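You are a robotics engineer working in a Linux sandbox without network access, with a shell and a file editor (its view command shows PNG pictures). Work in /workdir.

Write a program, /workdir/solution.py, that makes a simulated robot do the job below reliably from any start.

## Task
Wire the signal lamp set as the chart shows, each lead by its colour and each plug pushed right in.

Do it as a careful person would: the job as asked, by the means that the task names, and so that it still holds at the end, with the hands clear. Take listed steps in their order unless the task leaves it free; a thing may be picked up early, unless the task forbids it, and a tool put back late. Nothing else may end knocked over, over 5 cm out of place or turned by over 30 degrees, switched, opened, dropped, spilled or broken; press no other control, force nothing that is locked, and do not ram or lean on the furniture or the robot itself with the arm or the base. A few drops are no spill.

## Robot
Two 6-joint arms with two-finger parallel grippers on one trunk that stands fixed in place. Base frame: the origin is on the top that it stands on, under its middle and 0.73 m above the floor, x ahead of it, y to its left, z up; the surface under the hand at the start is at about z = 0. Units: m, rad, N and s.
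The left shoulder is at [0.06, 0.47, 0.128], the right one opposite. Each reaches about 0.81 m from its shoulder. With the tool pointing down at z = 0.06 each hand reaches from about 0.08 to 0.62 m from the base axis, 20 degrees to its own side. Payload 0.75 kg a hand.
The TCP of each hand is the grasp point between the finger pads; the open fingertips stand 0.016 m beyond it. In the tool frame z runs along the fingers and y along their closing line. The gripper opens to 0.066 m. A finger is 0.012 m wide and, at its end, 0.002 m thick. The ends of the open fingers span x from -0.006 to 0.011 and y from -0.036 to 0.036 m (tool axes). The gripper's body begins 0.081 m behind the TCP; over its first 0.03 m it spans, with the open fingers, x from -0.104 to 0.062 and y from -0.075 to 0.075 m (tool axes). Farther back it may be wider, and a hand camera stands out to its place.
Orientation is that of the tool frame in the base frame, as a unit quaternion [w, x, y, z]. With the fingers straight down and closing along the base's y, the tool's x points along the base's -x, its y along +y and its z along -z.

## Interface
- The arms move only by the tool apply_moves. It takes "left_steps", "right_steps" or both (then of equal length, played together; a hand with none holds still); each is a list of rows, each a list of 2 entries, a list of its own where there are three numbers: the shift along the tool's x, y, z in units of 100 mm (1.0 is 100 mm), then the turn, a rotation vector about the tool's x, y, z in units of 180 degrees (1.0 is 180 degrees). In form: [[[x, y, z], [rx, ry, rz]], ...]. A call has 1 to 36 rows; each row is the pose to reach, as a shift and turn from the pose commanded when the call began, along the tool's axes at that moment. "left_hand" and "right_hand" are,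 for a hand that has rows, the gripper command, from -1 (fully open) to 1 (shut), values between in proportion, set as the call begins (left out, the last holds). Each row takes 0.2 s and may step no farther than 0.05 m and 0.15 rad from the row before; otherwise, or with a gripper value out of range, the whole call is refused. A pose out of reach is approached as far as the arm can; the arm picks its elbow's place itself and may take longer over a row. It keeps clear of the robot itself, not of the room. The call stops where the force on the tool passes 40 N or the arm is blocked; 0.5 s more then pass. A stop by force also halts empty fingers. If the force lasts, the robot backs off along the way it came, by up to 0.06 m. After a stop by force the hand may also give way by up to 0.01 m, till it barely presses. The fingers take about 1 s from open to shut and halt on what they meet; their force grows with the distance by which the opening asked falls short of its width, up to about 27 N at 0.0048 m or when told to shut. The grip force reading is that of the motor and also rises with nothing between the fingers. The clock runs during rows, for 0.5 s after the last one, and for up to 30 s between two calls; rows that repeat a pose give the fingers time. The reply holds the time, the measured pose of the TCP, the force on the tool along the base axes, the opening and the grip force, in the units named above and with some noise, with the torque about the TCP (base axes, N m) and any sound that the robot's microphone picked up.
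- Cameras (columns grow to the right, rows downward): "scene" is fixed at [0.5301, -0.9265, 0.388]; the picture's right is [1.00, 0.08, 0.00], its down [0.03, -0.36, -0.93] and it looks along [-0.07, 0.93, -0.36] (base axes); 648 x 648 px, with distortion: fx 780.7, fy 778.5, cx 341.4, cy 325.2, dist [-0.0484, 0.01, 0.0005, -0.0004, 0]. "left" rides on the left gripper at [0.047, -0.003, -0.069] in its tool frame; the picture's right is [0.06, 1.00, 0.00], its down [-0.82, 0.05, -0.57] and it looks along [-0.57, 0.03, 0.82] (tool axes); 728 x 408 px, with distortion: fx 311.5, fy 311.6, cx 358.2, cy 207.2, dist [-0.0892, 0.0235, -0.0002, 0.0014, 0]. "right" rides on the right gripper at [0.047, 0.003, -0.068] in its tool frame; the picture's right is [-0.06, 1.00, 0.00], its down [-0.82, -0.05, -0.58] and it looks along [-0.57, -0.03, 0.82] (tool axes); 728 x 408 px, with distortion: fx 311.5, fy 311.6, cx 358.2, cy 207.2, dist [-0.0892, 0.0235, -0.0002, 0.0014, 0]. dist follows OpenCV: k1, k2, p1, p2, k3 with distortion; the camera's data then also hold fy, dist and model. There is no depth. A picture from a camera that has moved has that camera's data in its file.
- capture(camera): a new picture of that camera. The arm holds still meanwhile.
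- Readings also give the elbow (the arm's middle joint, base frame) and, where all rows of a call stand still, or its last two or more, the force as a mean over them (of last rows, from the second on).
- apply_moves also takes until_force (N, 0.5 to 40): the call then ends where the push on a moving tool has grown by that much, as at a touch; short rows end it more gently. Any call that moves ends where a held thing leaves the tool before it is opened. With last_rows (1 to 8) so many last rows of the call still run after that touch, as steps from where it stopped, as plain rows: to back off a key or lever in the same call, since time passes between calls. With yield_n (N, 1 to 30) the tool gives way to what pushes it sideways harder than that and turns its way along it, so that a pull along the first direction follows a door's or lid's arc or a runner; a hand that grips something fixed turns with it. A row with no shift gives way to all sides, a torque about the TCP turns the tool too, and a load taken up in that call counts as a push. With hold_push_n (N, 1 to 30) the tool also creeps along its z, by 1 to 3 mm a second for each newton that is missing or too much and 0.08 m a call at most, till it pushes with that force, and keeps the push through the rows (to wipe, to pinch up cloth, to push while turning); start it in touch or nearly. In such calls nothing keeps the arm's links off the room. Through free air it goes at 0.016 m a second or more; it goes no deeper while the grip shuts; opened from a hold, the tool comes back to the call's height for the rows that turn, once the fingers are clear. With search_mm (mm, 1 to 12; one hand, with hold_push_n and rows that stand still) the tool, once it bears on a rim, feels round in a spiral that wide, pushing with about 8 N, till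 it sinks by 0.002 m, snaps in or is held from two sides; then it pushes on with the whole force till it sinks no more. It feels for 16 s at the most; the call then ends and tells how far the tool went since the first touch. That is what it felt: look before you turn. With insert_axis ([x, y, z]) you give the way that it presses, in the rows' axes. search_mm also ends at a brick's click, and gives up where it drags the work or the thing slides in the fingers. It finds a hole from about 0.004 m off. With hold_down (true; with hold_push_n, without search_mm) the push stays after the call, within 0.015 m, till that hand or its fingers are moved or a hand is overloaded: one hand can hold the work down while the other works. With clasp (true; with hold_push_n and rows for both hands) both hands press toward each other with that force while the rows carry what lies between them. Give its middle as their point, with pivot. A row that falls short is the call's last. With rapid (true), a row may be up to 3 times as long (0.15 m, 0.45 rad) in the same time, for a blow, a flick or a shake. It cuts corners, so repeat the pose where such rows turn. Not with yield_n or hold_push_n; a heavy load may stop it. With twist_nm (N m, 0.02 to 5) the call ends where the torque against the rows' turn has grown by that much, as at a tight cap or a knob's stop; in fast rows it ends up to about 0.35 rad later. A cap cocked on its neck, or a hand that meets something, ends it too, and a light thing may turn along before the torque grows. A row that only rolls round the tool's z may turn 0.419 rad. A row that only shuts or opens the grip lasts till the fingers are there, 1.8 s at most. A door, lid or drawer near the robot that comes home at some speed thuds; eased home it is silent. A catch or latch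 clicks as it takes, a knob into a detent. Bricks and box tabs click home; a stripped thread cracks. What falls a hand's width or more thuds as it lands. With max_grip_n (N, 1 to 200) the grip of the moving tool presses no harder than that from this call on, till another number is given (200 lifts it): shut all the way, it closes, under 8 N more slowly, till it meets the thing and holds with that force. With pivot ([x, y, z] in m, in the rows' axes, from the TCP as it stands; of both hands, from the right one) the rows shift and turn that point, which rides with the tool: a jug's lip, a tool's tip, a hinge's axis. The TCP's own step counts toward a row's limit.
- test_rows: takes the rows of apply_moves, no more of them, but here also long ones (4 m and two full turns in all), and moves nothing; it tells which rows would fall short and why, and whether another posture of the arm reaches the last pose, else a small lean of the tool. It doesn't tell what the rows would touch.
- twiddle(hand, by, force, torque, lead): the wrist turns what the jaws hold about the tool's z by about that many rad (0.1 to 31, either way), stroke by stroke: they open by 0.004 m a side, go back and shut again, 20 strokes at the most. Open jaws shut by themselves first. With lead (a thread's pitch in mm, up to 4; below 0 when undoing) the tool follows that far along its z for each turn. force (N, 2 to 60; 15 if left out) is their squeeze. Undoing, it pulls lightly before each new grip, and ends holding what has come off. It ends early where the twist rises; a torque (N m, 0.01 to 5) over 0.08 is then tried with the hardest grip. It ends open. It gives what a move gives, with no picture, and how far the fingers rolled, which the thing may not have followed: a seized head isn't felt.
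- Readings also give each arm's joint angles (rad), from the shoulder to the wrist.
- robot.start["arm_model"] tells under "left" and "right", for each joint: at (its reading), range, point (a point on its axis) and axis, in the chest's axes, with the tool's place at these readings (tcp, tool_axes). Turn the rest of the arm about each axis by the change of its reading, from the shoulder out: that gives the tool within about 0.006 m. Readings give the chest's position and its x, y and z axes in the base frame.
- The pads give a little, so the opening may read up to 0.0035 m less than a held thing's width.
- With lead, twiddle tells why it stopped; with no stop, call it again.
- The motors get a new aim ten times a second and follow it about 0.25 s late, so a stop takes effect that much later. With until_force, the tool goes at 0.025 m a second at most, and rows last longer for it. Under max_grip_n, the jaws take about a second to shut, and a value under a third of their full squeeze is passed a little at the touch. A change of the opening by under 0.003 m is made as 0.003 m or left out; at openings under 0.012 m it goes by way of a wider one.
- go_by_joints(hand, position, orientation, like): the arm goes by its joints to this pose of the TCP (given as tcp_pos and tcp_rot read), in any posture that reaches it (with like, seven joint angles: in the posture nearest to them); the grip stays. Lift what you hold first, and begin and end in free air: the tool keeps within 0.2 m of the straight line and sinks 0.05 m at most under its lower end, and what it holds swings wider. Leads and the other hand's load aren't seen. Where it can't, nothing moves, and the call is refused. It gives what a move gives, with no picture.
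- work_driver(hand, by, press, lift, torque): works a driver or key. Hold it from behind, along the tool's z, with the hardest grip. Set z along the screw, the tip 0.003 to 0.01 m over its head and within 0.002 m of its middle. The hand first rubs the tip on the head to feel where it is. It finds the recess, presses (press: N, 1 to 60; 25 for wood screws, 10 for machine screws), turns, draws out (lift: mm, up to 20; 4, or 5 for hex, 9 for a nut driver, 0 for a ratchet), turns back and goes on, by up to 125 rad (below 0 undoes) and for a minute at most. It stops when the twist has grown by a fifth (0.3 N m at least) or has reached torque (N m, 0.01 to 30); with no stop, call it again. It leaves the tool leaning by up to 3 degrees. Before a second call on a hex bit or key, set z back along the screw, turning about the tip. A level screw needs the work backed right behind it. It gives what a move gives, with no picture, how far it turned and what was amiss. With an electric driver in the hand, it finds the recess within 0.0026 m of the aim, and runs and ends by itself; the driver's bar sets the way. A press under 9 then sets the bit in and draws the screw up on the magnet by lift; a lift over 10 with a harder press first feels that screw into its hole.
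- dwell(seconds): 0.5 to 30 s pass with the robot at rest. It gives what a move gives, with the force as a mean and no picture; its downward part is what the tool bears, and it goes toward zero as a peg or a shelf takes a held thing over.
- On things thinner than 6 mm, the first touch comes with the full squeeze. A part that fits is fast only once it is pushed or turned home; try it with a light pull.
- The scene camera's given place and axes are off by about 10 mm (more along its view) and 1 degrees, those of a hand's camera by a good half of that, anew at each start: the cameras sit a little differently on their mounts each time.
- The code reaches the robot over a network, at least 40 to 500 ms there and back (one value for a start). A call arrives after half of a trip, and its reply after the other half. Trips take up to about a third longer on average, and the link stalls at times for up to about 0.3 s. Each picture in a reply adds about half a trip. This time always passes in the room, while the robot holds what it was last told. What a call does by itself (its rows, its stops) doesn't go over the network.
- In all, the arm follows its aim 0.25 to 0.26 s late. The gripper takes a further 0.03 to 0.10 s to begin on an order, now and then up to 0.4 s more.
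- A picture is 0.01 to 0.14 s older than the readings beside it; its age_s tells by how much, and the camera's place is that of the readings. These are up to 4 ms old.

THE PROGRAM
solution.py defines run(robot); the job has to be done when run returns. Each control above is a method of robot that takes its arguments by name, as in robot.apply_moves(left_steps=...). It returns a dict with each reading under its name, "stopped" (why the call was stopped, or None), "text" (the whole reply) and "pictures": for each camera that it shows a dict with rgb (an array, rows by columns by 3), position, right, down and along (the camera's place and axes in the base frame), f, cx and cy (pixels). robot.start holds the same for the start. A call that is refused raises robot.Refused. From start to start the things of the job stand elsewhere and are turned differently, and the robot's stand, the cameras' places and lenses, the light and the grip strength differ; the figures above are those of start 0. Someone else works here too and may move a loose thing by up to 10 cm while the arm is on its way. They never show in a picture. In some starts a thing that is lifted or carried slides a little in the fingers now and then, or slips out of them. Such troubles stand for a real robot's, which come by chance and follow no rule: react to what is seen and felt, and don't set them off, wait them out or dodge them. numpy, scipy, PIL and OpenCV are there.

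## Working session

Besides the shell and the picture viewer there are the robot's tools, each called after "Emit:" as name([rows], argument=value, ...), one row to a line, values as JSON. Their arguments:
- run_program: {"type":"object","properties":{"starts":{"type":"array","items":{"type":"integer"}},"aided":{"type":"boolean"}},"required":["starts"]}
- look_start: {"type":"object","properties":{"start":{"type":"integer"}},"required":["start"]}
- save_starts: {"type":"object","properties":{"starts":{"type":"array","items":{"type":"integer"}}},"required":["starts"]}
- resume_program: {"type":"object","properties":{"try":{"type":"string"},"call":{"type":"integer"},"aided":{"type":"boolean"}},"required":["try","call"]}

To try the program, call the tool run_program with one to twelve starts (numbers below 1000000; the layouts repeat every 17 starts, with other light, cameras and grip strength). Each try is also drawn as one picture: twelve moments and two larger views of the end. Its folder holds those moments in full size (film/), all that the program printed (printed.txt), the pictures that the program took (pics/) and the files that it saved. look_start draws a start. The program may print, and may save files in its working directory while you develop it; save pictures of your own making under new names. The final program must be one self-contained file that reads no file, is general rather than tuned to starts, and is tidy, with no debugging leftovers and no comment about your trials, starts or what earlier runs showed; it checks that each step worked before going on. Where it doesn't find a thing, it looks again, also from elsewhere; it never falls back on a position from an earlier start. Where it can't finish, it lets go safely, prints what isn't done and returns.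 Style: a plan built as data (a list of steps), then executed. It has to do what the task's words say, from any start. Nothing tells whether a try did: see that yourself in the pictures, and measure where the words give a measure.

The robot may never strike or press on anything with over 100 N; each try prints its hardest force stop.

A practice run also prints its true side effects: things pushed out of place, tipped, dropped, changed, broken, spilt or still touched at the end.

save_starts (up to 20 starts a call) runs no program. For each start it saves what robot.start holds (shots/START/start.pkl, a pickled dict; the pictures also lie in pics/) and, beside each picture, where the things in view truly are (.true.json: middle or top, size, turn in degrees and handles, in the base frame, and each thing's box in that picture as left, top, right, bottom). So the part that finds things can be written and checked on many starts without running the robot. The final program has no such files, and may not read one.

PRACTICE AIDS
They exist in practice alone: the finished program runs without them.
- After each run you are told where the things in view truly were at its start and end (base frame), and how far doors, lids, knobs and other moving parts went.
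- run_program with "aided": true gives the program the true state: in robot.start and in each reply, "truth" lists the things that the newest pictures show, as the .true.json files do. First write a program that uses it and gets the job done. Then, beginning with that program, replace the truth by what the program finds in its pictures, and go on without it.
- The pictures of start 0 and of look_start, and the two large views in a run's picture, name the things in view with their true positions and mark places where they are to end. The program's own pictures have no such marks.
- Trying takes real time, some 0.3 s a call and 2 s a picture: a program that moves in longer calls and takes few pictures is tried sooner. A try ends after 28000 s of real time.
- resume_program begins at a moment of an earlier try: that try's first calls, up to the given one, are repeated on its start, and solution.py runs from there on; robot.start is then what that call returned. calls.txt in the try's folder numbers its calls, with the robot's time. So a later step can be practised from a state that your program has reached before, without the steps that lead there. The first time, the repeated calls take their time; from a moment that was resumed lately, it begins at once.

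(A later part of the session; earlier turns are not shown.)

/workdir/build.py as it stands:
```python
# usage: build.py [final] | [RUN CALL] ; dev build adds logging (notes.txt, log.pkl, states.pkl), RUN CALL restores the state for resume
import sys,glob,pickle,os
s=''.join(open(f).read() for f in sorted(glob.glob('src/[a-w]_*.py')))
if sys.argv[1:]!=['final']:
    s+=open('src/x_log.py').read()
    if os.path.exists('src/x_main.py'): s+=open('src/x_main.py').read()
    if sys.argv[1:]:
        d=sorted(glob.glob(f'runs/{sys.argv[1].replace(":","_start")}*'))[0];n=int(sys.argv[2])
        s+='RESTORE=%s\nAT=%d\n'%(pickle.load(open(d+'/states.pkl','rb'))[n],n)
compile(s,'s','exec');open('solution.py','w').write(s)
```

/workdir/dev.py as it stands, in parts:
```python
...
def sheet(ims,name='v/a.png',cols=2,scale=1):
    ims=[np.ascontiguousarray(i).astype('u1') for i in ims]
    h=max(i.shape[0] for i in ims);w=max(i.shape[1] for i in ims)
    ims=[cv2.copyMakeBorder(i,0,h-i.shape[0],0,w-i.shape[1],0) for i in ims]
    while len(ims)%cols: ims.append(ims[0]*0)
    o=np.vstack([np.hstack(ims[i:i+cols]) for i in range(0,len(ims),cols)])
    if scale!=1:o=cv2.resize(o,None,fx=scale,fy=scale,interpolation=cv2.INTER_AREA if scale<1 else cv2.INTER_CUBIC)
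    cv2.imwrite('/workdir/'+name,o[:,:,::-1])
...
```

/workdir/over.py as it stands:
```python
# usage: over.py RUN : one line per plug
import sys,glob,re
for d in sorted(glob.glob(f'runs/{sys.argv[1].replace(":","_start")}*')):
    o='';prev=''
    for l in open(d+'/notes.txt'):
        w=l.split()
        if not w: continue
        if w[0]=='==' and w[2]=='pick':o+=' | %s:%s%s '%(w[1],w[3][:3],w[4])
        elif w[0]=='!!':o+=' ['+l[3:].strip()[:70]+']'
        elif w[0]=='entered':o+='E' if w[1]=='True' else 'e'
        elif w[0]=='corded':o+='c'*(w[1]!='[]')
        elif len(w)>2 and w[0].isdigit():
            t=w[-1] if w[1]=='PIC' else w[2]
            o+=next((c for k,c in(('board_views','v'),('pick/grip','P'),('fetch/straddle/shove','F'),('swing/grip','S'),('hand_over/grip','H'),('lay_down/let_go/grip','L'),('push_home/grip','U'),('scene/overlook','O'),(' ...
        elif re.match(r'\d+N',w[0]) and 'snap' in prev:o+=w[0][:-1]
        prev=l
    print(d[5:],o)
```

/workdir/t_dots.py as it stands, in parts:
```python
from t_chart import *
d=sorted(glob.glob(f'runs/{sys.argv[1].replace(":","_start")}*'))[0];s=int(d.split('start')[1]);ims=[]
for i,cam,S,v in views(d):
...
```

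View /workdir/runs/046_start119228/film.png

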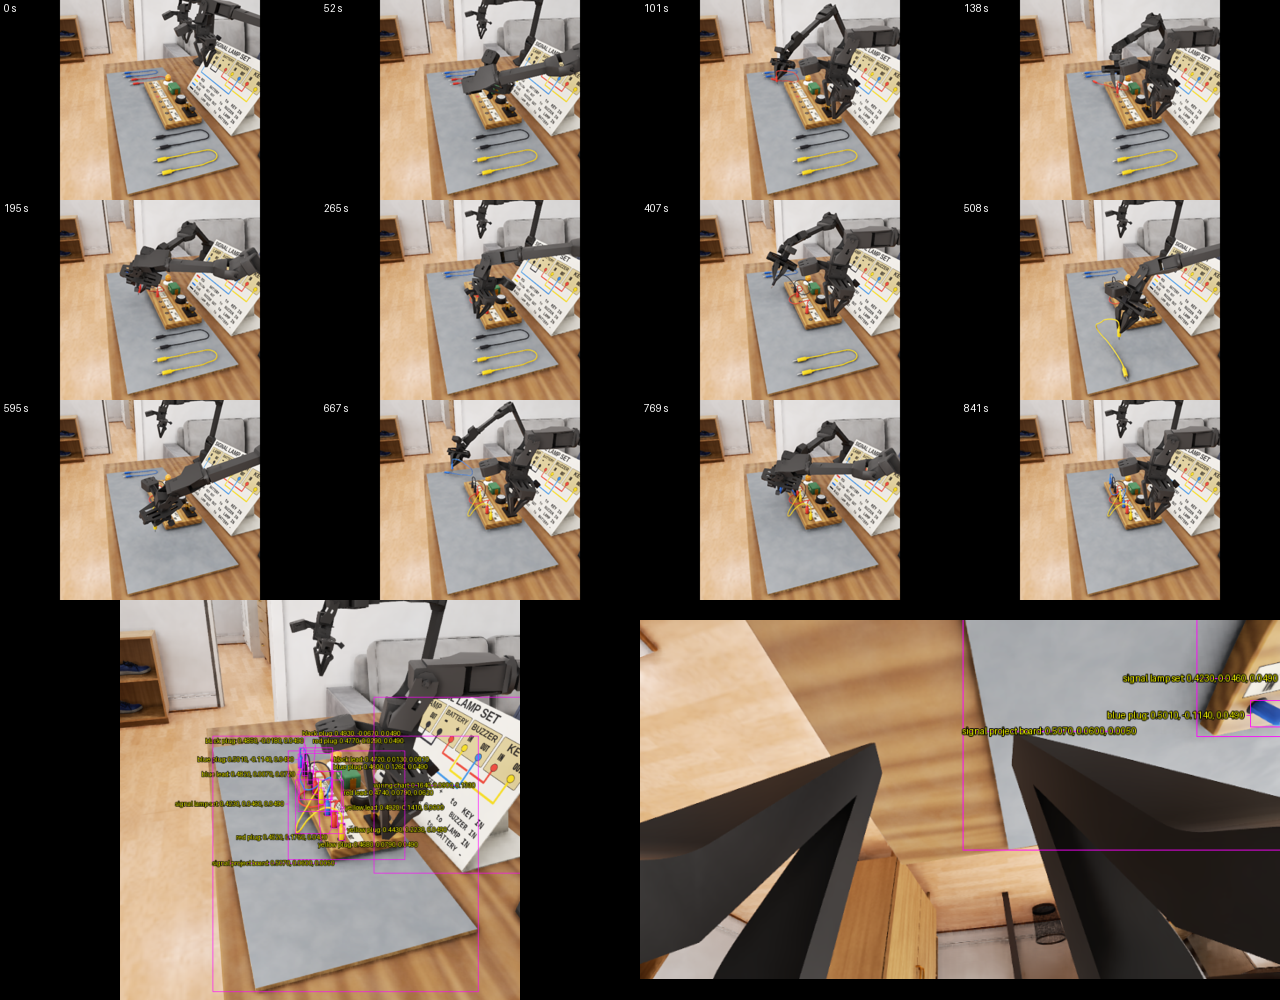

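```bash
cd /workdir && python -c "
print([(n,n%17) for n in [17*k+l for k,l in ((211,1),(907,6),(1511,10),(2203,12),(5003,16),(9001,1),(13001,6),(21001,10),(29009,12),(37003,16),(44021,2),(57001,7))]])"
```

```text
[(3588, 1), (15425, 6), (25697, 10), (37463, 12), (85067, 16), (153018, 1), (221023, 6), (357027, 10), (493165, 12), (629067, 16), (748359, 2), (969024, 7)]
```

Emit:
run_program(starts=[3588,15425,25697,37463,85067,153018,221023,357027,493165,629067,748359,969024])

```text
start 3588: the program ran to its end; ended at 830 s after 421 calls; force stops 0; side effects: none; picture: runs/047_start3588/film.png
truly, at the start (base frame, m): red lead middle [0.382, -0.283, 0.012]; red plug middle [0.493, -0.322, 0.015], turned 84.0 degrees; red plug middle [0.499, -0.267, 0.015], turned 84.0 degrees; yellow lead middle [0.467, 0.352, 0.012]; yellow plug middle [0.579, 0.312, 0.015], turned 84.0 degrees; yellow plug middle [0.585, 0.368, 0.015], turned 84.0 degrees; blue lead middle [0.395, -0.395, 0.012]; blue plug middle [0.507, -0.434, 0.015], turned 84.0 degrees; blue plug middle [0.512, -0.379, 0.015], turned 84.0 degrees; black lead middle [0.431, 0.245, 0.012]; black plug middle [0.543, 0.205, 0.015], turned 84.0 degrees; black plug middle [0.549, 0.261, 0.015], turned 84.0 degrees; wiring chart middle [0.158, -0.084, 0.133], turned 86.0 degrees; signal lamp set middle [0.401, -0.018, 0.049], turned 84.0 degrees; signal project board middle [0.485, -0.027, 0.005], turned 84.0 degrees
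truly, at the end (base frame, m): red lead middle [0.423, 0.06, 0.071]; red plug middle [0.463, 0.099, 0.049], turned -143.0 degrees; red plug middle [0.447, -0.049, 0.049], turned -32.0 degrees; yellow lead middle [0.487, 0.054, 0.061]; yellow plug middle [0.452, 0.001, 0.049], turned -143.0 degrees; yellow plug middle [0.468, 0.146, 0.049], turned -37.0 degrees; blue lead middle [0.445, -0.065, 0.076]; blue plug middle [0.457, 0.049, 0.049], turned -121.0 degrees; blue plug middle [0.431, -0.194, 0.049], turned -39.0 degrees; black lead middle [0.444, -0.08, 0.072]; black plug middle [0.442, -0.096, 0.049], turned 157.0 degrees; black plug middle [0.436, -0.146, 0.049], turned -51.0 degrees; signal lamp set middle [0.4, -0.018, 0.049], turned 84.0 degrees; wiring chart middle [0.158, -0.084, 0.133], turned 86.0 degrees
All plugs are in and have snapped home.

start 15425: the program ran to its end; ended at 833 s after 410 calls; force stops 0; side effects: none; picture: runs/047_start15425/film.png
truly, at the start (base frame, m): red lead middle [0.419, -0.321, 0.012]; red plug middle [0.532, -0.357, 0.015], turned 86.0 degrees; red plug middle [0.536, -0.301, 0.015], turned 86.0 degrees; yellow lead middle [0.483, 0.316, 0.012]; yellow plug middle [0.596, 0.28, 0.015], turned 86.0 degrees; yellow plug middle [0.6, 0.336, 0.015], turned 86.0 degrees; blue lead middle [0.436, -0.432, 0.012]; blue plug middle [0.549, -0.468, 0.015], turned 86.0 degrees; blue plug middle [0.553, -0.412, 0.015], turned 86.0 degrees; black lead middle [0.451, 0.208, 0.012]; black plug middle [0.563, 0.172, 0.015], turned 86.0 degrees; black plug middle [0.567, 0.228, 0.015], turned 86.0 degrees; wiring chart middle [0.176, -0.018, 0.133], turned 90.0 degrees; signal lamp set middle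 [0.429, -0.056, 0.049], turned 86.0 degrees; signal project board middle [0.514, -0.062, 0.005], turned 86.0 degrees
truly, at the end (base frame, m): red lead middle [0.504, -0.008, 0.051]; red plug middle [0.487, 0.063, 0.049], turned -90.0 degrees; red plug middle [0.477, -0.084, 0.049], turned -9.0 degrees; yellow lead middle [0.516, 0.016, 0.057]; yellow plug middle [0.48, -0.035, 0.049], turned -142.0 degrees; yellow plug middle [0.49, 0.111, 0.049], turned -40.0 degrees; blue lead middle [0.485, -0.098, 0.073]; blue plug middle [0.483, 0.013, 0.049], turned -114.0 degrees; blue plug middle [0.467, -0.23, 0.049], turned -34.0 degrees; black lead middle [0.484, -0.102, 0.069]; black plug middle [0.473, -0.132, 0.049], turned 144.0 degrees; black plug middle [0.47, -0.182, 0.049], turned 111.0 degrees; signal lamp set middle [0.429, -0.056, 0.049], turned 86.0 degrees; signal project board middle [0.514, -0.062, 0.005], turned 86.0 degrees
Trying to put a red plug into KEY IN: the right hand was stopped: stopped in row 21 (right hand): the arm was blocked; the commanded pose is now the measured one
All plugs are in and have snapped home.

start 25697: the program ran to its end; ended at 943 s after 513 calls; force stops 0; side effects: none; picture: runs/047_start25697/film.png
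truly, at the start (base frame, m): red lead middle [0.46, -0.314, 0.012]; red plug middle [0.575, -0.341, 0.015], turned 90.0 degrees; red plug middle [0.575, -0.285, 0.015], turned 90.0 degrees; yellow lead middle [0.476, 0.326, 0.012]; yellow plug middle [0.591, 0.299, 0.015], turned 90.0 degrees; yellow plug middle [0.591, 0.355, 0.015], turned 90.0 degrees; blue lead middle [0.486, -0.424, 0.012]; blue plug middle [0.601, -0.451, 0.015], turned 90.0 degrees; blue plug middle [0.601, -0.395, 0.015], turned 90.0 degrees; black lead middle [0.452, 0.216, 0.012]; black plug middle [0.567, 0.189, 0.015], turned 90.0 degrees; black plug middle [0.567, 0.245, 0.015], turned 90.0 degrees; wiring chart middle [0.179, -0.038, 0.133], turned 87.0 degrees; signal lamp set middle [0.45, -0.049, 0.049], turned 90.0 degrees; signal project board middle [0.535, -0.048, 0.005], turned 90.0 degrees
truly, at the end (base frame, m): red lead middle [0.488, -0.018, 0.067]; red plug middle [0.499, 0.074, 0.049], turned -101.0 degrees; red plug middle [0.5, -0.074, 0.049], turned -23.0 degrees; yellow lead middle [0.504, 0.024, 0.08]; yellow plug middle [0.499, -0.024, 0.051], turned -141.0 degrees; yellow plug middle [0.499, 0.122, 0.049], turned -28.0 degrees; blue lead middle [0.503, -0.092, 0.075]; blue plug middle [0.499, 0.024, 0.049], turned -106.0 degrees; blue plug middle [0.501, -0.22, 0.049], turned -31.0 degrees; black lead middle [0.498, -0.085, 0.086]; black plug middle [0.5, -0.122, 0.049], turned 145.0 degrees; black plug middle [0.5, -0.172, 0.049], turned 107.0 degrees; signal lamp set middle [0.45, -0.049, 0.049], turned 90.0 degrees; signal project board middle [0.535, -0.048, 0.005], turned 90.0 degrees
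All plugs are in and have snapped home.

start 37463: the program ran to its end; ended at 1021 s after 460 calls; force stops 0; side effects: none; picture: runs/047_start37463/film.png
truly, at the start (base frame, m): red lead middle [0.389, -0.29, 0.012]; red plug middle [0.499, -0.334, 0.015], turned 82.0 degrees; red plug middle [0.506, -0.279, 0.015], turned 82.0 degrees; yellow lead middle [0.497, 0.341, 0.012]; yellow plug middle [0.607, 0.297, 0.015], turned 82.0 degrees; yellow plug middle [0.615, 0.352, 0.015], turned 82.0 degrees; blue lead middle [0.398, -0.403, 0.012]; blue plug middle [0.508, -0.447, 0.015], turned 82.0 degrees; blue plug middle [0.516, -0.391, 0.015], turned 82.0 degrees; black lead middle [0.457, 0.235, 0.012]; black plug middle [0.567, 0.191, 0.015], turned 82.0 degrees; black plug middle [0.575, 0.247, 0.015], turned 82.0 degrees; wiring chart middle [0.188, 0.08, 0.133], turned 79.0 degrees; signal lamp set middle [0.417, -0.027, 0.049], turned 82.0 degrees; signal project board middle [0.501, -0.039, 0.005], turned 82.0 degrees
truly, at the end (base frame, m): red lead middle [0.461, 0.007, 0.064]; red plug middle [0.484, 0.088, 0.049], turned 177.0 degrees; red plug middle [0.463, -0.058, 0.049], turned -22.0 degrees; yellow lead middle [0.448, 0.078, 0.082]; yellow plug middle [0.47, -0.009, 0.049], turned 102.0 degrees; yellow plug middle [0.49, 0.136, 0.049], turned -128.0 degrees; blue lead middle [0.457, -0.075, 0.075]; blue plug middle [0.477, 0.039, 0.049], turned -118.0 degrees; blue plug middle [0.443, -0.203, 0.049], turned -39.0 degrees; black lead middle [0.452, -0.074, 0.081]; black plug middle [0.456, -0.106, 0.049], turned 155.0 degrees; black plug middle [0.449, -0.155, 0.049], turned 100.0 degrees; wiring chart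 middle [0.188, 0.08, 0.133], turned 79.0 degrees; signal lamp set middle [0.417, -0.027, 0.049], turned 82.0 degrees; signal project board middle [0.501, -0.039, 0.005], turned 82.0 degrees
All plugs are in and have snapped home.

start 85067: the program ran to its end; ended at 847 s after 417 calls; force stops 0; side effects: none; picture: runs/047_start85067/film.png
truly, at the start (base frame, m): red lead middle [0.431, -0.283, 0.012]; red plug middle [0.547, -0.303, 0.015], turned 94.0 degrees; red plug middle [0.543, -0.247, 0.015], turned 94.0 degrees; yellow lead middle [0.405, 0.357, 0.012]; yellow plug middle [0.522, 0.337, 0.015], turned 94.0 degrees; yellow plug middle [0.518, 0.393, 0.015], turned 94.0 degrees; blue lead middle [0.463, -0.391, 0.012]; blue plug middle [0.58, -0.411, 0.015], turned 94.0 degrees; blue plug middle [0.576, -0.355, 0.015], turned 94.0 degrees; black lead middle [0.388, 0.245, 0.012]; black plug middle [0.505, 0.225, 0.015], turned 94.0 degrees; black plug middle [0.501, 0.281, 0.015], turned 94.0 degrees; wiring chart middle [0.18, 0.005, 0.133], turned 95.0 degrees; signal lamp set middle [0.403, -0.019, 0.049], turned 94.0 degrees; signal project board middle [0.488, -0.013, 0.005], turned 94.0 degrees
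truly, at the end (base frame, m): red lead middle [0.446, 0.02, 0.063]; red plug middle [0.444, 0.107, 0.049], turned -126.0 degrees; red plug middle [0.455, -0.041, 0.049], turned -21.0 degrees; yellow lead middle [0.477, 0.068, 0.061]; yellow plug middle [0.451, 0.009, 0.049], turned -133.0 degrees; yellow plug middle [0.441, 0.155, 0.049], turned -22.0 degrees; blue lead middle [0.463, -0.055, 0.072]; blue plug middle [0.448, 0.057, 0.049], turned -106.0 degrees; blue plug middle [0.465, -0.186, 0.049], turned -26.0 degrees; black lead middle [0.462, -0.063, 0.073]; black plug middle [0.458, -0.088, 0.049], turned 171.0 degrees; black plug middle [0.462, -0.138, 0.049], turned -159.0 degrees; signal lamp set middle [0.403, -0.019, 0.049], turned 94.0 degrees
All plugs are in and have snapped home.

start 153018: the program ran to its end; ended at 937 s after 483 calls; force stops 0; side effects: none; picture: runs/047_start153018/film.png
truly, at the start (base frame, m): red lead middle [0.382, -0.283, 0.012]; red plug middle [0.493, -0.322, 0.015], turned 84.0 degrees; red plug middle [0.499, -0.267, 0.015], turned 84.0 degrees; yellow lead middle [0.468, 0.352, 0.012]; yellow plug middle [0.579, 0.312, 0.015], turned 84.0 degrees; yellow plug middle [0.585, 0.368, 0.015], turned 84.0 degrees; blue lead middle [0.395, -0.395, 0.012]; blue plug middle [0.507, -0.434, 0.015], turned 84.0 degrees; blue plug middle [0.512, -0.379, 0.015], turned 84.0 degrees; black lead middle [0.432, 0.245, 0.012]; black plug middle [0.543, 0.205, 0.015], turned 84.0 degrees; black plug middle [0.549, 0.261, 0.015], turned 84.0 degrees; wiring chart middle [0.158, -0.084, 0.133], turned 86.0 degrees; signal lamp set middle [0.401, -0.018, 0.049], turned 84.0 degrees; signal project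 board middle [0.485, -0.027, 0.005], turned 84.0 degrees
truly, at the end (base frame, m): red lead middle [0.451, 0.014, 0.061]; red plug middle [0.462, 0.099, 0.049], turned -137.0 degrees; red plug middle [0.447, -0.048, 0.049], turned -26.0 degrees; yellow lead middle [0.457, 0.058, 0.075]; yellow plug middle [0.452, 0.002, 0.049], turned -144.0 degrees; yellow plug middle [0.467, 0.147, 0.049], turned -58.0 degrees; blue lead middle [0.456, -0.063, 0.071]; blue plug middle [0.457, 0.05, 0.049], turned -110.0 degrees; blue plug middle [0.432, -0.193, 0.049], turned -35.0 degrees; black lead middle [0.451, -0.07, 0.069]; black plug middle [0.442, -0.096, 0.049], turned 153.0 degrees; black plug middle [0.437, -0.145, 0.049], turned 146.0 degrees; wiring chart middle [0.158, -0.084, 0.133], turned 86.0 degrees; signal lamp set middle [0.4, -0.018, 0.049], turned 84.0 degrees
All plugs are in and have snapped home.

start 221023: the program ran to its end; ended at 892 s after 427 calls; force stops 0; side effects: none; picture: runs/047_start221023/film.png
truly, at the start (base frame, m): red lead middle [0.419, -0.321, 0.012]; red plug middle [0.532, -0.357, 0.015], turned 86.0 degrees; red plug middle [0.536, -0.301, 0.015], turned 86.0 degrees; yellow lead middle [0.483, 0.316, 0.012]; yellow plug middle [0.596, 0.28, 0.015], turned 86.0 degrees; yellow plug middle [0.6, 0.336, 0.015], turned 86.0 degrees; blue lead middle [0.436, -0.432, 0.012]; blue plug middle [0.549, -0.468, 0.015], turned 86.0 degrees; blue plug middle [0.553, -0.412, 0.015], turned 86.0 degrees; black lead middle [0.451, 0.208, 0.012]; black plug middle [0.563, 0.172, 0.015], turned 86.0 degrees; black plug middle [0.567, 0.228, 0.015], turned 86.0 degrees; wiring chart middle [0.176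, -0.018, 0.133], turned 90.0 degrees; signal lamp set middle [0.429, -0.056, 0.049], turned 86.0 degrees; signal project board middle [0.514, -0.062, 0.005], turned 86.0 degrees
truly, at the end (base frame, m): red lead middle [0.511, -0.008, 0.056]; red plug middle [0.487, 0.063, 0.049], turned -137.0 degrees; red plug middle [0.477, -0.084, 0.049], turned -8.0 degrees; yellow lead middle [0.515, 0.018, 0.058]; yellow plug middle [0.48, -0.034, 0.049], turned -139.0 degrees; yellow plug middle [0.49, 0.111, 0.049], turned -38.0 degrees; blue lead middle [0.481, -0.11, 0.07]; blue plug middle [0.483, 0.014, 0.049], turned -113.0 degrees; blue plug middle [0.466, -0.23, 0.049], turned -29.0 degrees; black lead middle [0.486, -0.105, 0.064]; black plug middle [0.473, -0.132, 0.049], turned 143.0 degrees; black plug middle [0.47, -0.182, 0.049], turned 156.0 degrees; signal lamp set middle [0.428, -0.056, 0.049], turned 86.0 degrees; signal project board middle [0.513, -0.062, 0.005], turned 86.0 degrees
All plugs are in and have snapped home.

start 357027: the program ran to its end; ended at 940 s after 492 calls; force stops 0; side effects: none; picture: runs/047_start357027/film.png
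truly, at the start (base frame, m): red lead middle [0.46, -0.314, 0.012]; red plug middle [0.575, -0.341, 0.015], turned 90.0 degrees; red plug middle [0.575, -0.285, 0.015], turned 90.0 degrees; yellow lead middle [0.476, 0.326, 0.012]; yellow plug middle [0.591, 0.299, 0.015], turned 90.0 degrees; yellow plug middle [0.591, 0.355, 0.015], turned 90.0 degrees; blue lead middle [0.486, -0.424, 0.012]; blue plug middle [0.601, -0.451, 0.015], turned 90.0 degrees; blue plug middle [0.6, -0.395, 0.015], turned 90.0 degrees; black lead middle [0.452, 0.216, 0.012]; black plug middle [0.567, 0.189, 0.015], turned 90.0 degrees; black plug middle [0.567, 0.245, 0.015], turned 90.0 degrees; wiring chart middle [0.179, -0.038, 0.133], turned 87.0 degrees; signal lamp set middle [0.45, -0.049, 0.049], turned 90.0 degrees; signal project board middle [0.535, -0.049, 0.005], turned 90.0 degrees
truly, at the end (base frame, m): red lead middle [0.493, -0.017, 0.061]; red plug middle [0.499, 0.074, 0.049], turned -132.0 degrees; red plug middle [0.5, -0.074, 0.049], turned -23.0 degrees; yellow lead middle [0.499, 0.037, 0.068]; yellow plug middle [0.5, -0.024, 0.049], turned -142.0 degrees; yellow plug middle [0.499, 0.122, 0.049], turned -32.0 degrees; blue lead middle [0.499, -0.092, 0.076]; blue plug middle [0.499, 0.024, 0.049], turned -64.0 degrees; blue plug middle [0.501, -0.22, 0.049], turned -35.0 degrees; black lead middle [0.489, -0.092, 0.08]; black plug middle [0.5, -0.122, 0.049], turned 165.0 degrees; black plug middle [0.5, -0.172, 0.049], turned 109.0 degrees; signal lamp set middle [0.45, -0.049, 0.049], turned 90.0 degrees; signal project board middle [0.535, -0.049, 0.005], turned 90.0 degrees
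All plugs are in and have snapped home.

start 493165: the program ran to its end; ended at 865 s after 450 calls; force stops 0; side effects: none; picture: runs/047_start493165/film.png
truly, at the start (base frame, m): red lead middle [0.389, -0.29, 0.012]; red plug middle [0.499, -0.334, 0.015], turned 82.0 degrees; red plug middle [0.506, -0.279, 0.015], turned 82.0 degrees; yellow lead middle [0.497, 0.341, 0.012]; yellow plug middle [0.607, 0.297, 0.015], turned 82.0 degrees; yellow plug middle [0.615, 0.352, 0.015], turned 82.0 degrees; blue lead middle [0.398, -0.403, 0.012]; blue plug middle [0.508, -0.447, 0.015], turned 82.0 degrees; blue plug middle [0.516, -0.391, 0.015], turned 82.0 degrees; black lead middle [0.457, 0.235, 0.012]; black plug middle [0.567, 0.191, 0.015], turned 82.0 degrees; black plug middle [0.575, 0.247, 0.015], turned 82.0 degrees; wiring chart middle [0.188, 0.08, 0.133], turned 79.0 degrees; signal lamp set middle [0.417, -0.027, 0.049], turned 82.0 degrees; signal project board middle [0.501, -0.039, 0.005], turned 82.0 degrees
truly, at the end (base frame, m): red lead middle [0.494, 0.023, 0.053]; red plug middle [0.483, 0.088, 0.049], turned -141.0 degrees; red plug middle [0.463, -0.059, 0.049], turned -16.0 degrees; yellow lead middle [0.448, 0.075, 0.083]; yellow plug middle [0.47, -0.009, 0.049], turned 104.0 degrees; yellow plug middle [0.49, 0.135, 0.049], turned -134.0 degrees; blue lead middle [0.464, -0.079, 0.074]; blue plug middle [0.476, 0.038, 0.049], turned -117.0 degrees; blue plug middle [0.442, -0.203, 0.049], turned -29.0 degrees; black lead middle [0.453, -0.068, 0.102]; black plug middle [0.456, -0.106, 0.049], turned 153.0 degrees; black plug middle [0.449, -0.156, 0.049], turned 110.0 degrees; wiring chart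 middle [0.188, 0.08, 0.133], turned 79.0 degrees; signal lamp set middle [0.417, -0.027, 0.049], turned 82.0 degrees; signal project board middle [0.501, -0.039, 0.005], turned 82.0 degrees
All plugs are in and have snapped home.

start 629067: the program ran to its end; ended at 843 s after 413 calls; force stops 0; side effects: none; picture: runs/047_start629067/film.png
truly, at the start (base frame, m): red lead middle [0.431, -0.283, 0.012]; red plug middle [0.547, -0.303, 0.015], turned 94.0 degrees; red plug middle [0.543, -0.247, 0.015], turned 94.0 degrees; yellow lead middle [0.405, 0.357, 0.012]; yellow plug middle [0.522, 0.337, 0.015], turned 94.0 degrees; yellow plug middle [0.518, 0.393, 0.015], turned 94.0 degrees; blue lead middle [0.463, -0.391, 0.012]; blue plug middle [0.58, -0.411, 0.015], turned 94.0 degrees; blue plug middle [0.576, -0.355, 0.015], turned 94.0 degrees; black lead middle [0.388, 0.245, 0.012]; black plug middle [0.505, 0.225, 0.015], turned 94.0 degrees; black plug middle [0.501, 0.281, 0.015], turned 94.0 degrees; wiring chart middle [0.18, 0.005, 0.133], turned 95.0 degrees; signal lamp set middle [0.403, -0.019, 0.049], turned 94.0 degrees; signal project board middle [0.488, -0.013, 0.005], turned 94.0 degrees
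truly, at the end (base frame, m): red lead middle [0.467, 0.048, 0.052]; red plug middle [0.444, 0.107, 0.049], turned -124.0 degrees; red plug middle [0.454, -0.04, 0.049], turned -9.0 degrees; yellow lead middle [0.477, 0.07, 0.061]; yellow plug middle [0.451, 0.009, 0.049], turned -135.0 degrees; yellow plug middle [0.44, 0.155, 0.049], turned -23.0 degrees; blue lead middle [0.465, -0.054, 0.07]; blue plug middle [0.447, 0.058, 0.049], turned -106.0 degrees; blue plug middle [0.465, -0.186, 0.049], turned -24.0 degrees; black lead middle [0.464, -0.06, 0.068]; black plug middle [0.458, -0.088, 0.049], turned 153.0 degrees; black plug middle [0.462, -0.138, 0.049], turned 169.0 degrees; signal lamp set middle [0.403, -0.019, 0.049], turned 94.0 degrees
All plugs are in and have snapped home.

start 748359: the program ran to its end; ended at 878 s after 435 calls; force stops 0; side effects: none; picture: runs/047_start748359/film.png
truly, at the start (base frame, m): red lead middle [0.437, -0.153, 0.012]; red plug middle [0.554, -0.168, 0.015], turned 97.0 degrees; red plug middle [0.547, -0.113, 0.015], turned 96.0 degrees; yellow lead middle [0.384, 0.485, 0.012]; yellow plug middle [0.501, 0.47, 0.015], turned 97.0 degrees; yellow plug middle [0.495, 0.526, 0.015], turned 96.0 degrees; blue lead middle [0.473, -0.26, 0.012]; blue plug middle [0.591, -0.275, 0.015], turned 97.0 degrees; blue plug middle [0.585, -0.219, 0.015], turned 96.0 degrees; black lead middle [0.371, 0.373, 0.012]; black plug middle [0.489, 0.358, 0.015], turned 97.0 degrees; black plug middle [0.482, 0.413, 0.015], turned 96.0 degrees; signal lamp set middle [0.398, 0.109, 0.049], turned 96.0 degrees; signal project board middle [0.482, 0.119, 0.005], turned 96.0 degrees; wiring chart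 middle [0.156, 0.149, 0.133], turned 92.0 degrees
truly, at the end (base frame, m): red lead middle [0.456, 0.139, 0.06]; red plug middle [0.433, 0.236, 0.049], turned -30.0 degrees; red plug middle [0.449, 0.089, 0.049], turned 42.0 degrees; yellow lead middle [0.47, 0.191, 0.056]; yellow plug middle [0.444, 0.139, 0.049], turned -132.0 degrees; yellow plug middle [0.428, 0.284, 0.049], turned -31.0 degrees; blue lead middle [0.462, 0.079, 0.07]; blue plug middle [0.439, 0.187, 0.049], turned -100.0 degrees; blue plug middle [0.465, -0.056, 0.049], turned -28.0 degrees; black lead middle [0.442, 0.072, 0.084]; black plug middle [0.454, 0.042, 0.049], turned 167.0 degrees; black plug middle [0.46, -0.008, 0.049], turned 166.0 degrees; signal lamp set middle [0.397, 0.109, 0.049], turned 96.0 degrees; signal project board middle [0.482, 0.119, 0.005], turned 96.0 degrees; wiring chart middle [0.156, 0.149, 0.133], turned 92.0 degrees
All plugs are in and have snapped home.

start 969024: the program ran to its end; ended at 1093 s after 616 calls; force stops 1, the hardest at 40 N; side effects: none; picture: runs/047_start969024/film.png
truly, at the start (base frame, m): red lead middle [0.477, -0.214, 0.012]; red plug middle [0.595, -0.222, 0.015], turned 100.0 degrees; red plug middle [0.585, -0.167, 0.015], turned 100.0 degrees; yellow lead middle [0.388, 0.42, 0.012]; yellow plug middle [0.506, 0.412, 0.015], turned 100.0 degrees; yellow plug middle [0.497, 0.467, 0.015], turned 100.0 degrees; blue lead middle [0.52, -0.318, 0.012]; blue plug middle [0.638, -0.327, 0.015], turned 100.0 degrees; blue plug middle [0.628, -0.272, 0.015], turned 100.0 degrees; black lead middle [0.382, 0.307, 0.012]; black plug middle [0.5, 0.299, 0.015], turned 100.0 degrees; black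 plug middle [0.491, 0.354, 0.015], turned 100.0 degrees; wiring chart middle [0.164, 0.09, 0.133], turned 102.0 degrees; signal lamp set middle [0.423, 0.046, 0.049], turned 100.0 degrees; signal project board middle [0.507, 0.06, 0.005], turned 100.0 degrees
truly, at the end (base frame, m): red lead middle [0.471, 0.084, 0.063]; red plug middle [0.452, 0.176, 0.049], turned -76.0 degrees; red plug middle [0.477, 0.03, 0.049], turned -5.0 degrees; yellow lead middle [0.483, 0.138, 0.059]; yellow plug middle [0.469, 0.079, 0.049], turned -128.0 degrees; yellow plug middle [0.444, 0.223, 0.049], turned -66.0 degrees; blue lead middle [0.487, 0.017, 0.073]; blue plug middle [0.46, 0.127, 0.049], turned -99.0 degrees; blue plug middle [0.502, -0.114, 0.049], turned 1.0 degrees; black lead middle [0.485, 0.011, 0.065]; black plug middle [0.485, -0.017, 0.049], turned 163.0 degrees; black plug middle [0.494, -0.066, 0.049], turned 160.0 degrees; signal lamp set middle [0.424, 0.046, 0.049], turned 100.0 degrees; signal project board middle [0.507, 0.06, 0.005], turned 100.0 degrees; wiring chart middle [0.164, 0.09, 0.133], turned 102.0 degrees
Trying to push the black plug in BATTERY - right in: the right hand was stopped: stopped in row 3 (right hand): the force on the tool passed its limit at 40 N (the readings are from after the stop); the commanded pose is now the measured one
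Trying to push the blue plug in LAMP IN right in: the fingers missed the standing plug
Trying to push the blue plug in LAMP IN right in: the fingers missed the standing plug
Trying to push the blue plug in LAMP IN right in: the fingers missed the standing plug
All plugs are in and have snapped home.
```

```bash
cd /workdir; sed -n 1,3p runs/047_start15425/calls.txt | cut -c1-250; grep -n -i "block\|stop" runs/047_start15425/calls.txt | cut -c1-250| head; ls runs/047_start25697/pics/*.png | wc -l; ls runs/047_start25697/pics/*.png | tail -3
```

```text
1 0.1 s capture
2 0.3 s capture
3 5.0 s apply_moves
123
runs/047_start25697/pics/532_left.png
runs/047_start25697/pics/539_left.png
runs/047_start25697/pics/559_right.png
```

```bash
cd /workdir && python build.py
```

```text
(no output)
```

Emit:
run_program(starts=[15425,25697,969024], aided=true)

```text
start 15425: the program ran to its end; ended at 896 s after 455 calls; force stops 0; side effects: none; picture: runs/048_start15425/film.png
truly, at the start (base frame, m): red lead middle [0.419, -0.321, 0.012]; red plug middle [0.532, -0.357, 0.015], turned 86.0 degrees; red plug middle [0.536, -0.301, 0.015], turned 86.0 degrees; yellow lead middle [0.483, 0.316, 0.012]; yellow plug middle [0.596, 0.28, 0.015], turned 86.0 degrees; yellow plug middle [0.6, 0.336, 0.015], turned 86.0 degrees; blue lead middle [0.436, -0.432, 0.012]; blue plug middle [0.549, -0.468, 0.015], turned 86.0 degrees; blue plug middle [0.553, -0.412, 0.015], turned 86.0 degrees; black lead middle [0.451, 0.208, 0.012]; black plug middle [0.563, 0.172, 0.015], turned 86.0 degrees; black plug middle [0.567, 0.228, 0.015], turned 86.0 degrees; wiring chart middle [0.176, -0.018, 0.133], turned 90.0 degrees; signal lamp set middle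 [0.429, -0.056, 0.049], turned 86.0 degrees; signal project board middle [0.514, -0.062, 0.005], turned 86.0 degrees
truly, at the end (base frame, m): red lead middle [0.49, -0.014, 0.064]; red plug middle [0.487, 0.063, 0.049], turned -142.0 degrees; red plug middle [0.477, -0.084, 0.049], turned -18.0 degrees; yellow lead middle [0.505, 0.023, 0.061]; yellow plug middle [0.48, -0.035, 0.049], turned -119.0 degrees; yellow plug middle [0.49, 0.111, 0.049], turned -77.0 degrees; blue lead middle [0.485, -0.096, 0.073]; blue plug middle [0.483, 0.014, 0.049], turned -113.0 degrees; blue plug middle [0.467, -0.23, 0.049], turned -35.0 degrees; black lead middle [0.484, -0.101, 0.065]; black plug middle [0.473, -0.132, 0.049], turned 174.0 degrees; black plug middle [0.47, -0.182, 0.049], turned 103.0 degrees; signal lamp set middle [0.429, -0.056, 0.049], turned 86.0 degrees; signal project board middle [0.513, -0.062, 0.005], turned 86.0 degrees
All plugs are in and have snapped home.
home {0, 1, 2, 3, 4, 5, 6, 7} filled 8 pics 104

start 25697: the program ran to its end; ended at 817 s after 416 calls; force stops 0; side effects: none; picture: runs/048_start25697/film.png
truly, at the start (base frame, m): red lead middle [0.46, -0.314, 0.012]; red plug middle [0.575, -0.341, 0.015], turned 90.0 degrees; red plug middle [0.575, -0.285, 0.015], turned 90.0 degrees; yellow lead middle [0.476, 0.326, 0.012]; yellow plug middle [0.591, 0.299, 0.015], turned 90.0 degrees; yellow plug middle [0.591, 0.355, 0.015], turned 90.0 degrees; blue lead middle [0.486, -0.424, 0.012]; blue plug middle [0.601, -0.451, 0.015], turned 90.0 degrees; blue plug middle [0.601, -0.395, 0.015], turned 90.0 degrees; black lead middle [0.452, 0.216, 0.012]; black plug middle [0.567, 0.189,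 0.015], turned 90.0 degrees; black plug middle [0.567, 0.245, 0.015], turned 90.0 degrees; wiring chart middle [0.179, -0.038, 0.133], turned 87.0 degrees; signal lamp set middle [0.45, -0.049, 0.049], turned 90.0 degrees; signal project board middle [0.535, -0.048, 0.005], turned 90.0 degrees
truly, at the end (base frame, m): red lead middle [0.527, 0.009, 0.055]; red plug middle [0.498, 0.075, 0.049], turned -134.0 degrees; red plug middle [0.499, -0.073, 0.049], turned -28.0 degrees; yellow lead middle [0.529, 0.031, 0.056]; yellow plug middle [0.499, -0.023, 0.049], turned -141.0 degrees; yellow plug middle [0.498, 0.123, 0.049], turned -55.0 degrees; blue lead middle [0.502, -0.09, 0.076]; blue plug middle [0.498, 0.025, 0.049], turned -107.0 degrees; blue plug middle [0.501, -0.219, 0.049], turned -32.0 degrees; black lead middle [0.484, -0.089, 0.089]; black plug middle [0.5, -0.121, 0.049], turned 169.0 degrees; black plug middle [0.5, -0.171, 0.049], turned 116.0 degrees; signal lamp set middle [0.449, -0.049, 0.049], turned 91.0 degrees; signal project board middle [0.535, -0.048, 0.005], turned 90.0 degrees
All plugs are in and have snapped home.
home {0, 1, 2, 3, 4, 5, 6, 7} filled 8 pics 95

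start 969024: the program ran to its end; ended at 928 s after 488 calls; force stops 0; side effects: none; picture: runs/048_start969024/film.png
truly, at the start (base frame, m): red lead middle [0.477, -0.214, 0.012]; red plug middle [0.595, -0.222, 0.015], turned 100.0 degrees; red plug middle [0.585, -0.167, 0.015], turned 100.0 degrees; yellow lead middle [0.388, 0.42, 0.012]; yellow plug middle [0.506, 0.412, 0.015], turned 100.0 degrees; yellow plug middle [0.497, 0.467, 0.015], turned 100.0 degrees; blue lead middle [0.52, -0.318, 0.012]; blue plug middle [0.638, -0.327, 0.015], turned 100.0 degrees; blue plug middle [0.628, -0.272, 0.015], turned 100.0 degrees; black lead middle [0.382, 0.307, 0.012]; black plug middle [0.5, 0.299, 0.015], turned 100.0 degrees; black plug middle [0.491, 0.354, 0.015], turned 100.0 degrees; wiring chart middle [0.164, 0.09, 0.133], turned 102.0 degrees; signal lamp set middle [0.423, 0.046, 0.049], turned 100.0 degrees; signal project board middle [0.507, 0.06, 0.005], turned 100.0 degrees
truly, at the end (base frame, m): red lead middle [0.468, 0.074, 0.063]; red plug middle [0.452, 0.175, 0.049], turned 26.0 degrees; red plug middle [0.477, 0.029, 0.049], turned -17.0 degrees; yellow lead middle [0.489, 0.137, 0.06]; yellow plug middle [0.468, 0.079, 0.049], turned -131.0 degrees; yellow plug middle [0.444, 0.223, 0.049], turned -17.0 degrees; blue lead middle [0.488, 0.016, 0.066]; blue plug middle [0.46, 0.126, 0.049], turned -101.0 degrees; blue plug middle [0.501, -0.115, 0.049], turned -22.0 degrees; black lead middle [0.472, 0.016, 0.085]; black plug middle [0.485, -0.018, 0.049], turned 154.0 degrees; black plug middle [0.493, -0.067, 0.049], turned 163.0 degrees; signal lamp set middle [0.423, 0.046, 0.049], turned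 100.0 degrees; signal project board middle [0.507, 0.06, 0.005], turned 100.0 degrees; wiring chart middle [0.164, 0.09, 0.133], turned 102.0 degrees
All plugs are in and have snapped home.
home {0, 1, 2, 3, 4, 5, 6, 7} filled 8 pics 113
```

```bash
cd /workdir && cp snap/final046.py solution.py; python over.py 048
```

```text
048_start15425  | 21:red3 vPSSSE20 | 94:red6 vPHE11 | 137:bla2 vPHE13 | 188:bla1 vPHSeE23 | 264:yel4 vPScE11 | 313:yel7 vPSE13 | 356:blu0 vPSE13 | 402:blu5 vPHE17v
048_start25697  | 23:red3 vPSE11 | 67:red6 vPHE11 | 112:bla2 vPHE13 | 158:bla1 vPHE20 | 210:yel4 vPSE17 | 261:yel7 vPSE17 | 310:blu0 vPSE11 | 354:blu5 vPHE27v
048_start969024  | 21:red3 vPSScE17 | 89:red6 vPHE20 | 142:bla2 vPHE20 | 194:bla1 vvPL | 212:bla1 vPHE13 | 255:yel4 vPSE13 | 300:yel7 vPSE13 | 343:blu0 vPSeE24 | 411:blu5 vPHcccccE25v
```

```bash
cd /workdir && cmp solution.py snap/final046.py && echo same; cat runs/047_start25697/pics/$(ls runs/047_start25697/pics | grep json | sed -n 60p); echo; ls runs/047_start25697/pics/*.png | xargs -n1 basename | sed 's/.png//; s/_left/l/; s/_right/r/; s/_scene/S/' | tr '\n' ' '; echo; ls runs/047_start15425/pics/*.png | xargs -n1 basename | sed 's/.png//; s/_left/l/; s/_right/r/; s/_scene/S/' | head -50 | tr '\n' ' '; echo; ls runs/047_start969024/pics/*.png | xargs -n1 basename | sed 's/.png//; s/_left/l/; s/_right/r/; s/_scene/S/' | tr '\n' ' '
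```

```text
same
{"position": [0.4598, -0.2417, 0.1305], "right": [-0.8603, 0.5096, 0.0141], "down": [0.2139, 0.3358, 0.9173], "along": [0.4627, 0.7922, -0.3978], "f": 311.5, "cx": 358.2, "cy": 207.2, "fy": 311.6, "dist": [-0.0892, 0.0235, -0.0002, 0.0014, 0], "model": "radial", "age_s": 0.025}
000l 000r 000S 001l 002r 007l 010l 013l 015l 019r 022r 025r 027r 032l 035S 038r 042r 051r 059r 064r 067S 071r 073r 077r 079r 088r 092r 097r 108S 110r 113r 120r 123r 125l 134l 135S 138l 140l 148l 158S 160l 164l 171l 174l 176r 184r 185S 188r 190r 199r 216S 218l 220l 228l 230l 232r 240r 241S 244r 246r 252r 263S 265l 268l 276l 282l 286l 289S 292l 294l 297l 299l 306l 330S 332l 334l 341l 348l 352l 353S 356l 358l 365l 382S 384r 387r 394r 401r 405r 407S 410r 412r 418r 434S 436r 438r 445r 447r 449l 459l 460S 463l 464S 466l 473l 476l 477S 484l 487l 488S 495l 498l 499S 506l 509l 510S 518l 521l 522S 529l 532l 539l 559r 
000l 000r 000S 001l 002r 007l 010l 012l 016r 019r 021r 026l 029S 032r 036r 045r 053r 058r 065r 070r 073S 078r 080r 087r 107S 109r 112r 119r 122r 124l 135S 138l 140l 147l 158S 160l 164l 171l 174l 176r 184r 185S 188r 190r 195r 206S 208l 210l 218l 220l 
000l 000r 000S 001l 002r 007l 010l 012l 016r 019r 021r 026l 029S 032r 036r 045r 053r 058r 065r 070r 073S 077r 079r 083r 085r 093r 111S 113r 116r 123r 126r 128l 137l 138S 141l 143l 150l 167S 169l 173l 180l 183l 185r 194r 195S 198r 200r 208r 234S 236l 238l 240l 248l 250l 252r 260r 261S 264r 266r 274r 285S 287l 290l 297l 304l 308l 310S 313l 315l 318l 320l 323l 325l 328l 330l 334l 336l 342l 360S 362l 364l 371l 378l 382l 383S 386l 388l 396l 399l 406l 423S 425r 428r 435r 442r 446r 448S 451r 453r 461r 464r 472r 476r 483r 486r 493r 496r 503r 506r 514r 566S 569l 572r 574r 581r 583r 586l 594l 595S 598l 600l 603l 605l 608l 610l 613l 615l 618l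 620l 626l 644l 647r 662l 
```

```bash
cd /workdir && cat > raw.py <<'E'
# raw.py RUN:start n n ... [x0.6] [c] : pictures of a final-build run (c = crop middle)
from dev import *
d=sorted(glob.glob(f'runs/{sys.argv[1].replace(":","_start")}'))[0];ims=[];sc=[float(i[1:]) for i in sys.argv[2:] if i[0]=='x']
for n in sys.argv[2:]:
    if n.isdigit():
        im=cv2.imread(glob.glob(f'{d}/pics/{int(n):03d}_*.png')[0])[:,:,::-1].copy()
        if im.shape[0]>500: im=cv2.resize(im,(408,408),interpolation=cv2.INTER_AREA)
        elif 'c' in sys.argv: im=im[:300,200:520].copy()
        cv2.putText(im,n,(5,im.shape[0]-8),0,.7,(0,255,0),2);ims.append(im)
sheet(ims,cols=4 if 'c' in sys.argv else 3,scale=sc[0] if sc else .6)
E
python raw.py 047:25697 292 294 297 299 306 c x1.1
```

```text
(no output)
```

View /workdir/v/a.png

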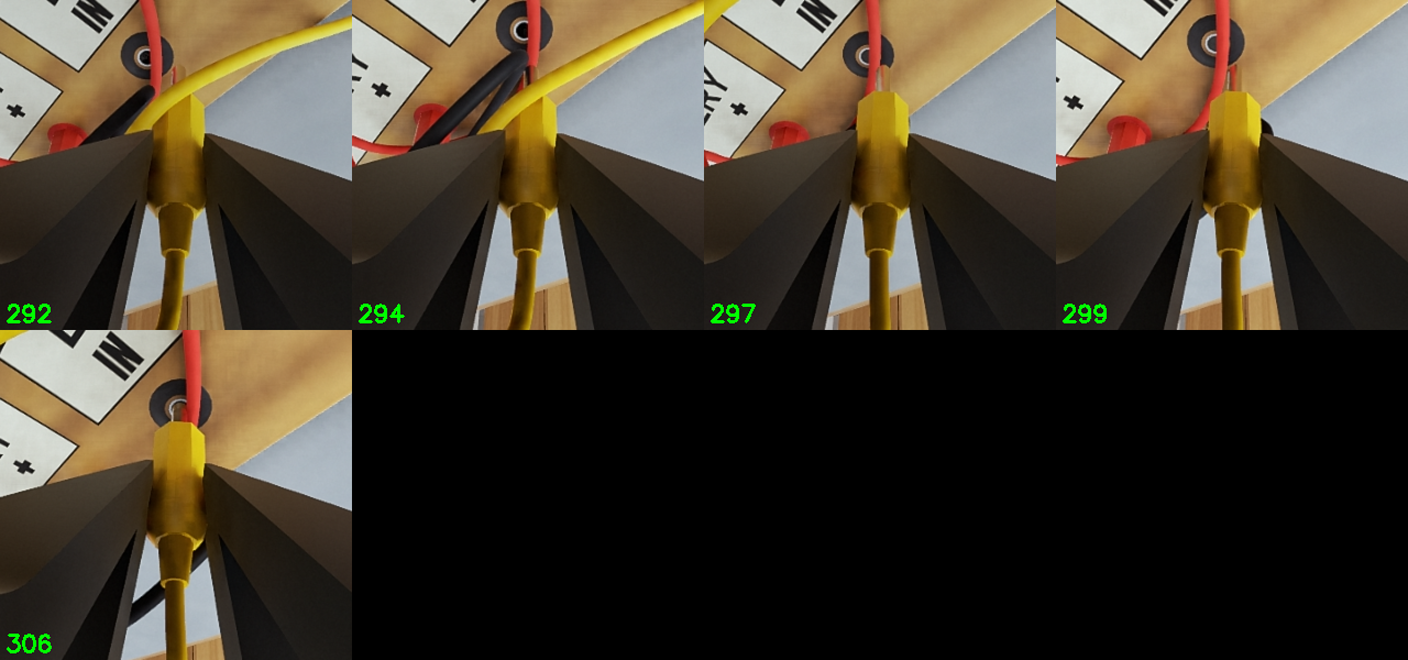

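```bash
cd /workdir; python raw.py 047:969024 446 451 453 461 464 472 483 493 503 506 514 595 c x0.9; sed -n 100,122p runs/047_start15425/calls.txt | tr '\n' ';'
```

```text
100 215.7 s capture;101 217.4 s apply_moves;102 219.4 s apply_moves;103 225.0 s apply_moves;104 226.3 s apply_moves;105 230.9 s apply_moves;106 232.1 s apply_moves;107 233.3 s apply_moves;108 241.1 s apply_moves;109 241.2 s capture;110 245.7 s apply_moves;111 248.3 s apply_moves;112 248.4 s capture;113 250.5 s apply_moves;114 250.6 s capture;115 253.0 s apply_moves;116 255.1 s apply_moves;117 256.4 s apply_moves;118 257.6 s apply_moves;119 258.8 s apply_moves;120 258.9 s capture;121 260.6 s apply_moves;122 261.8 s apply_moves;
```

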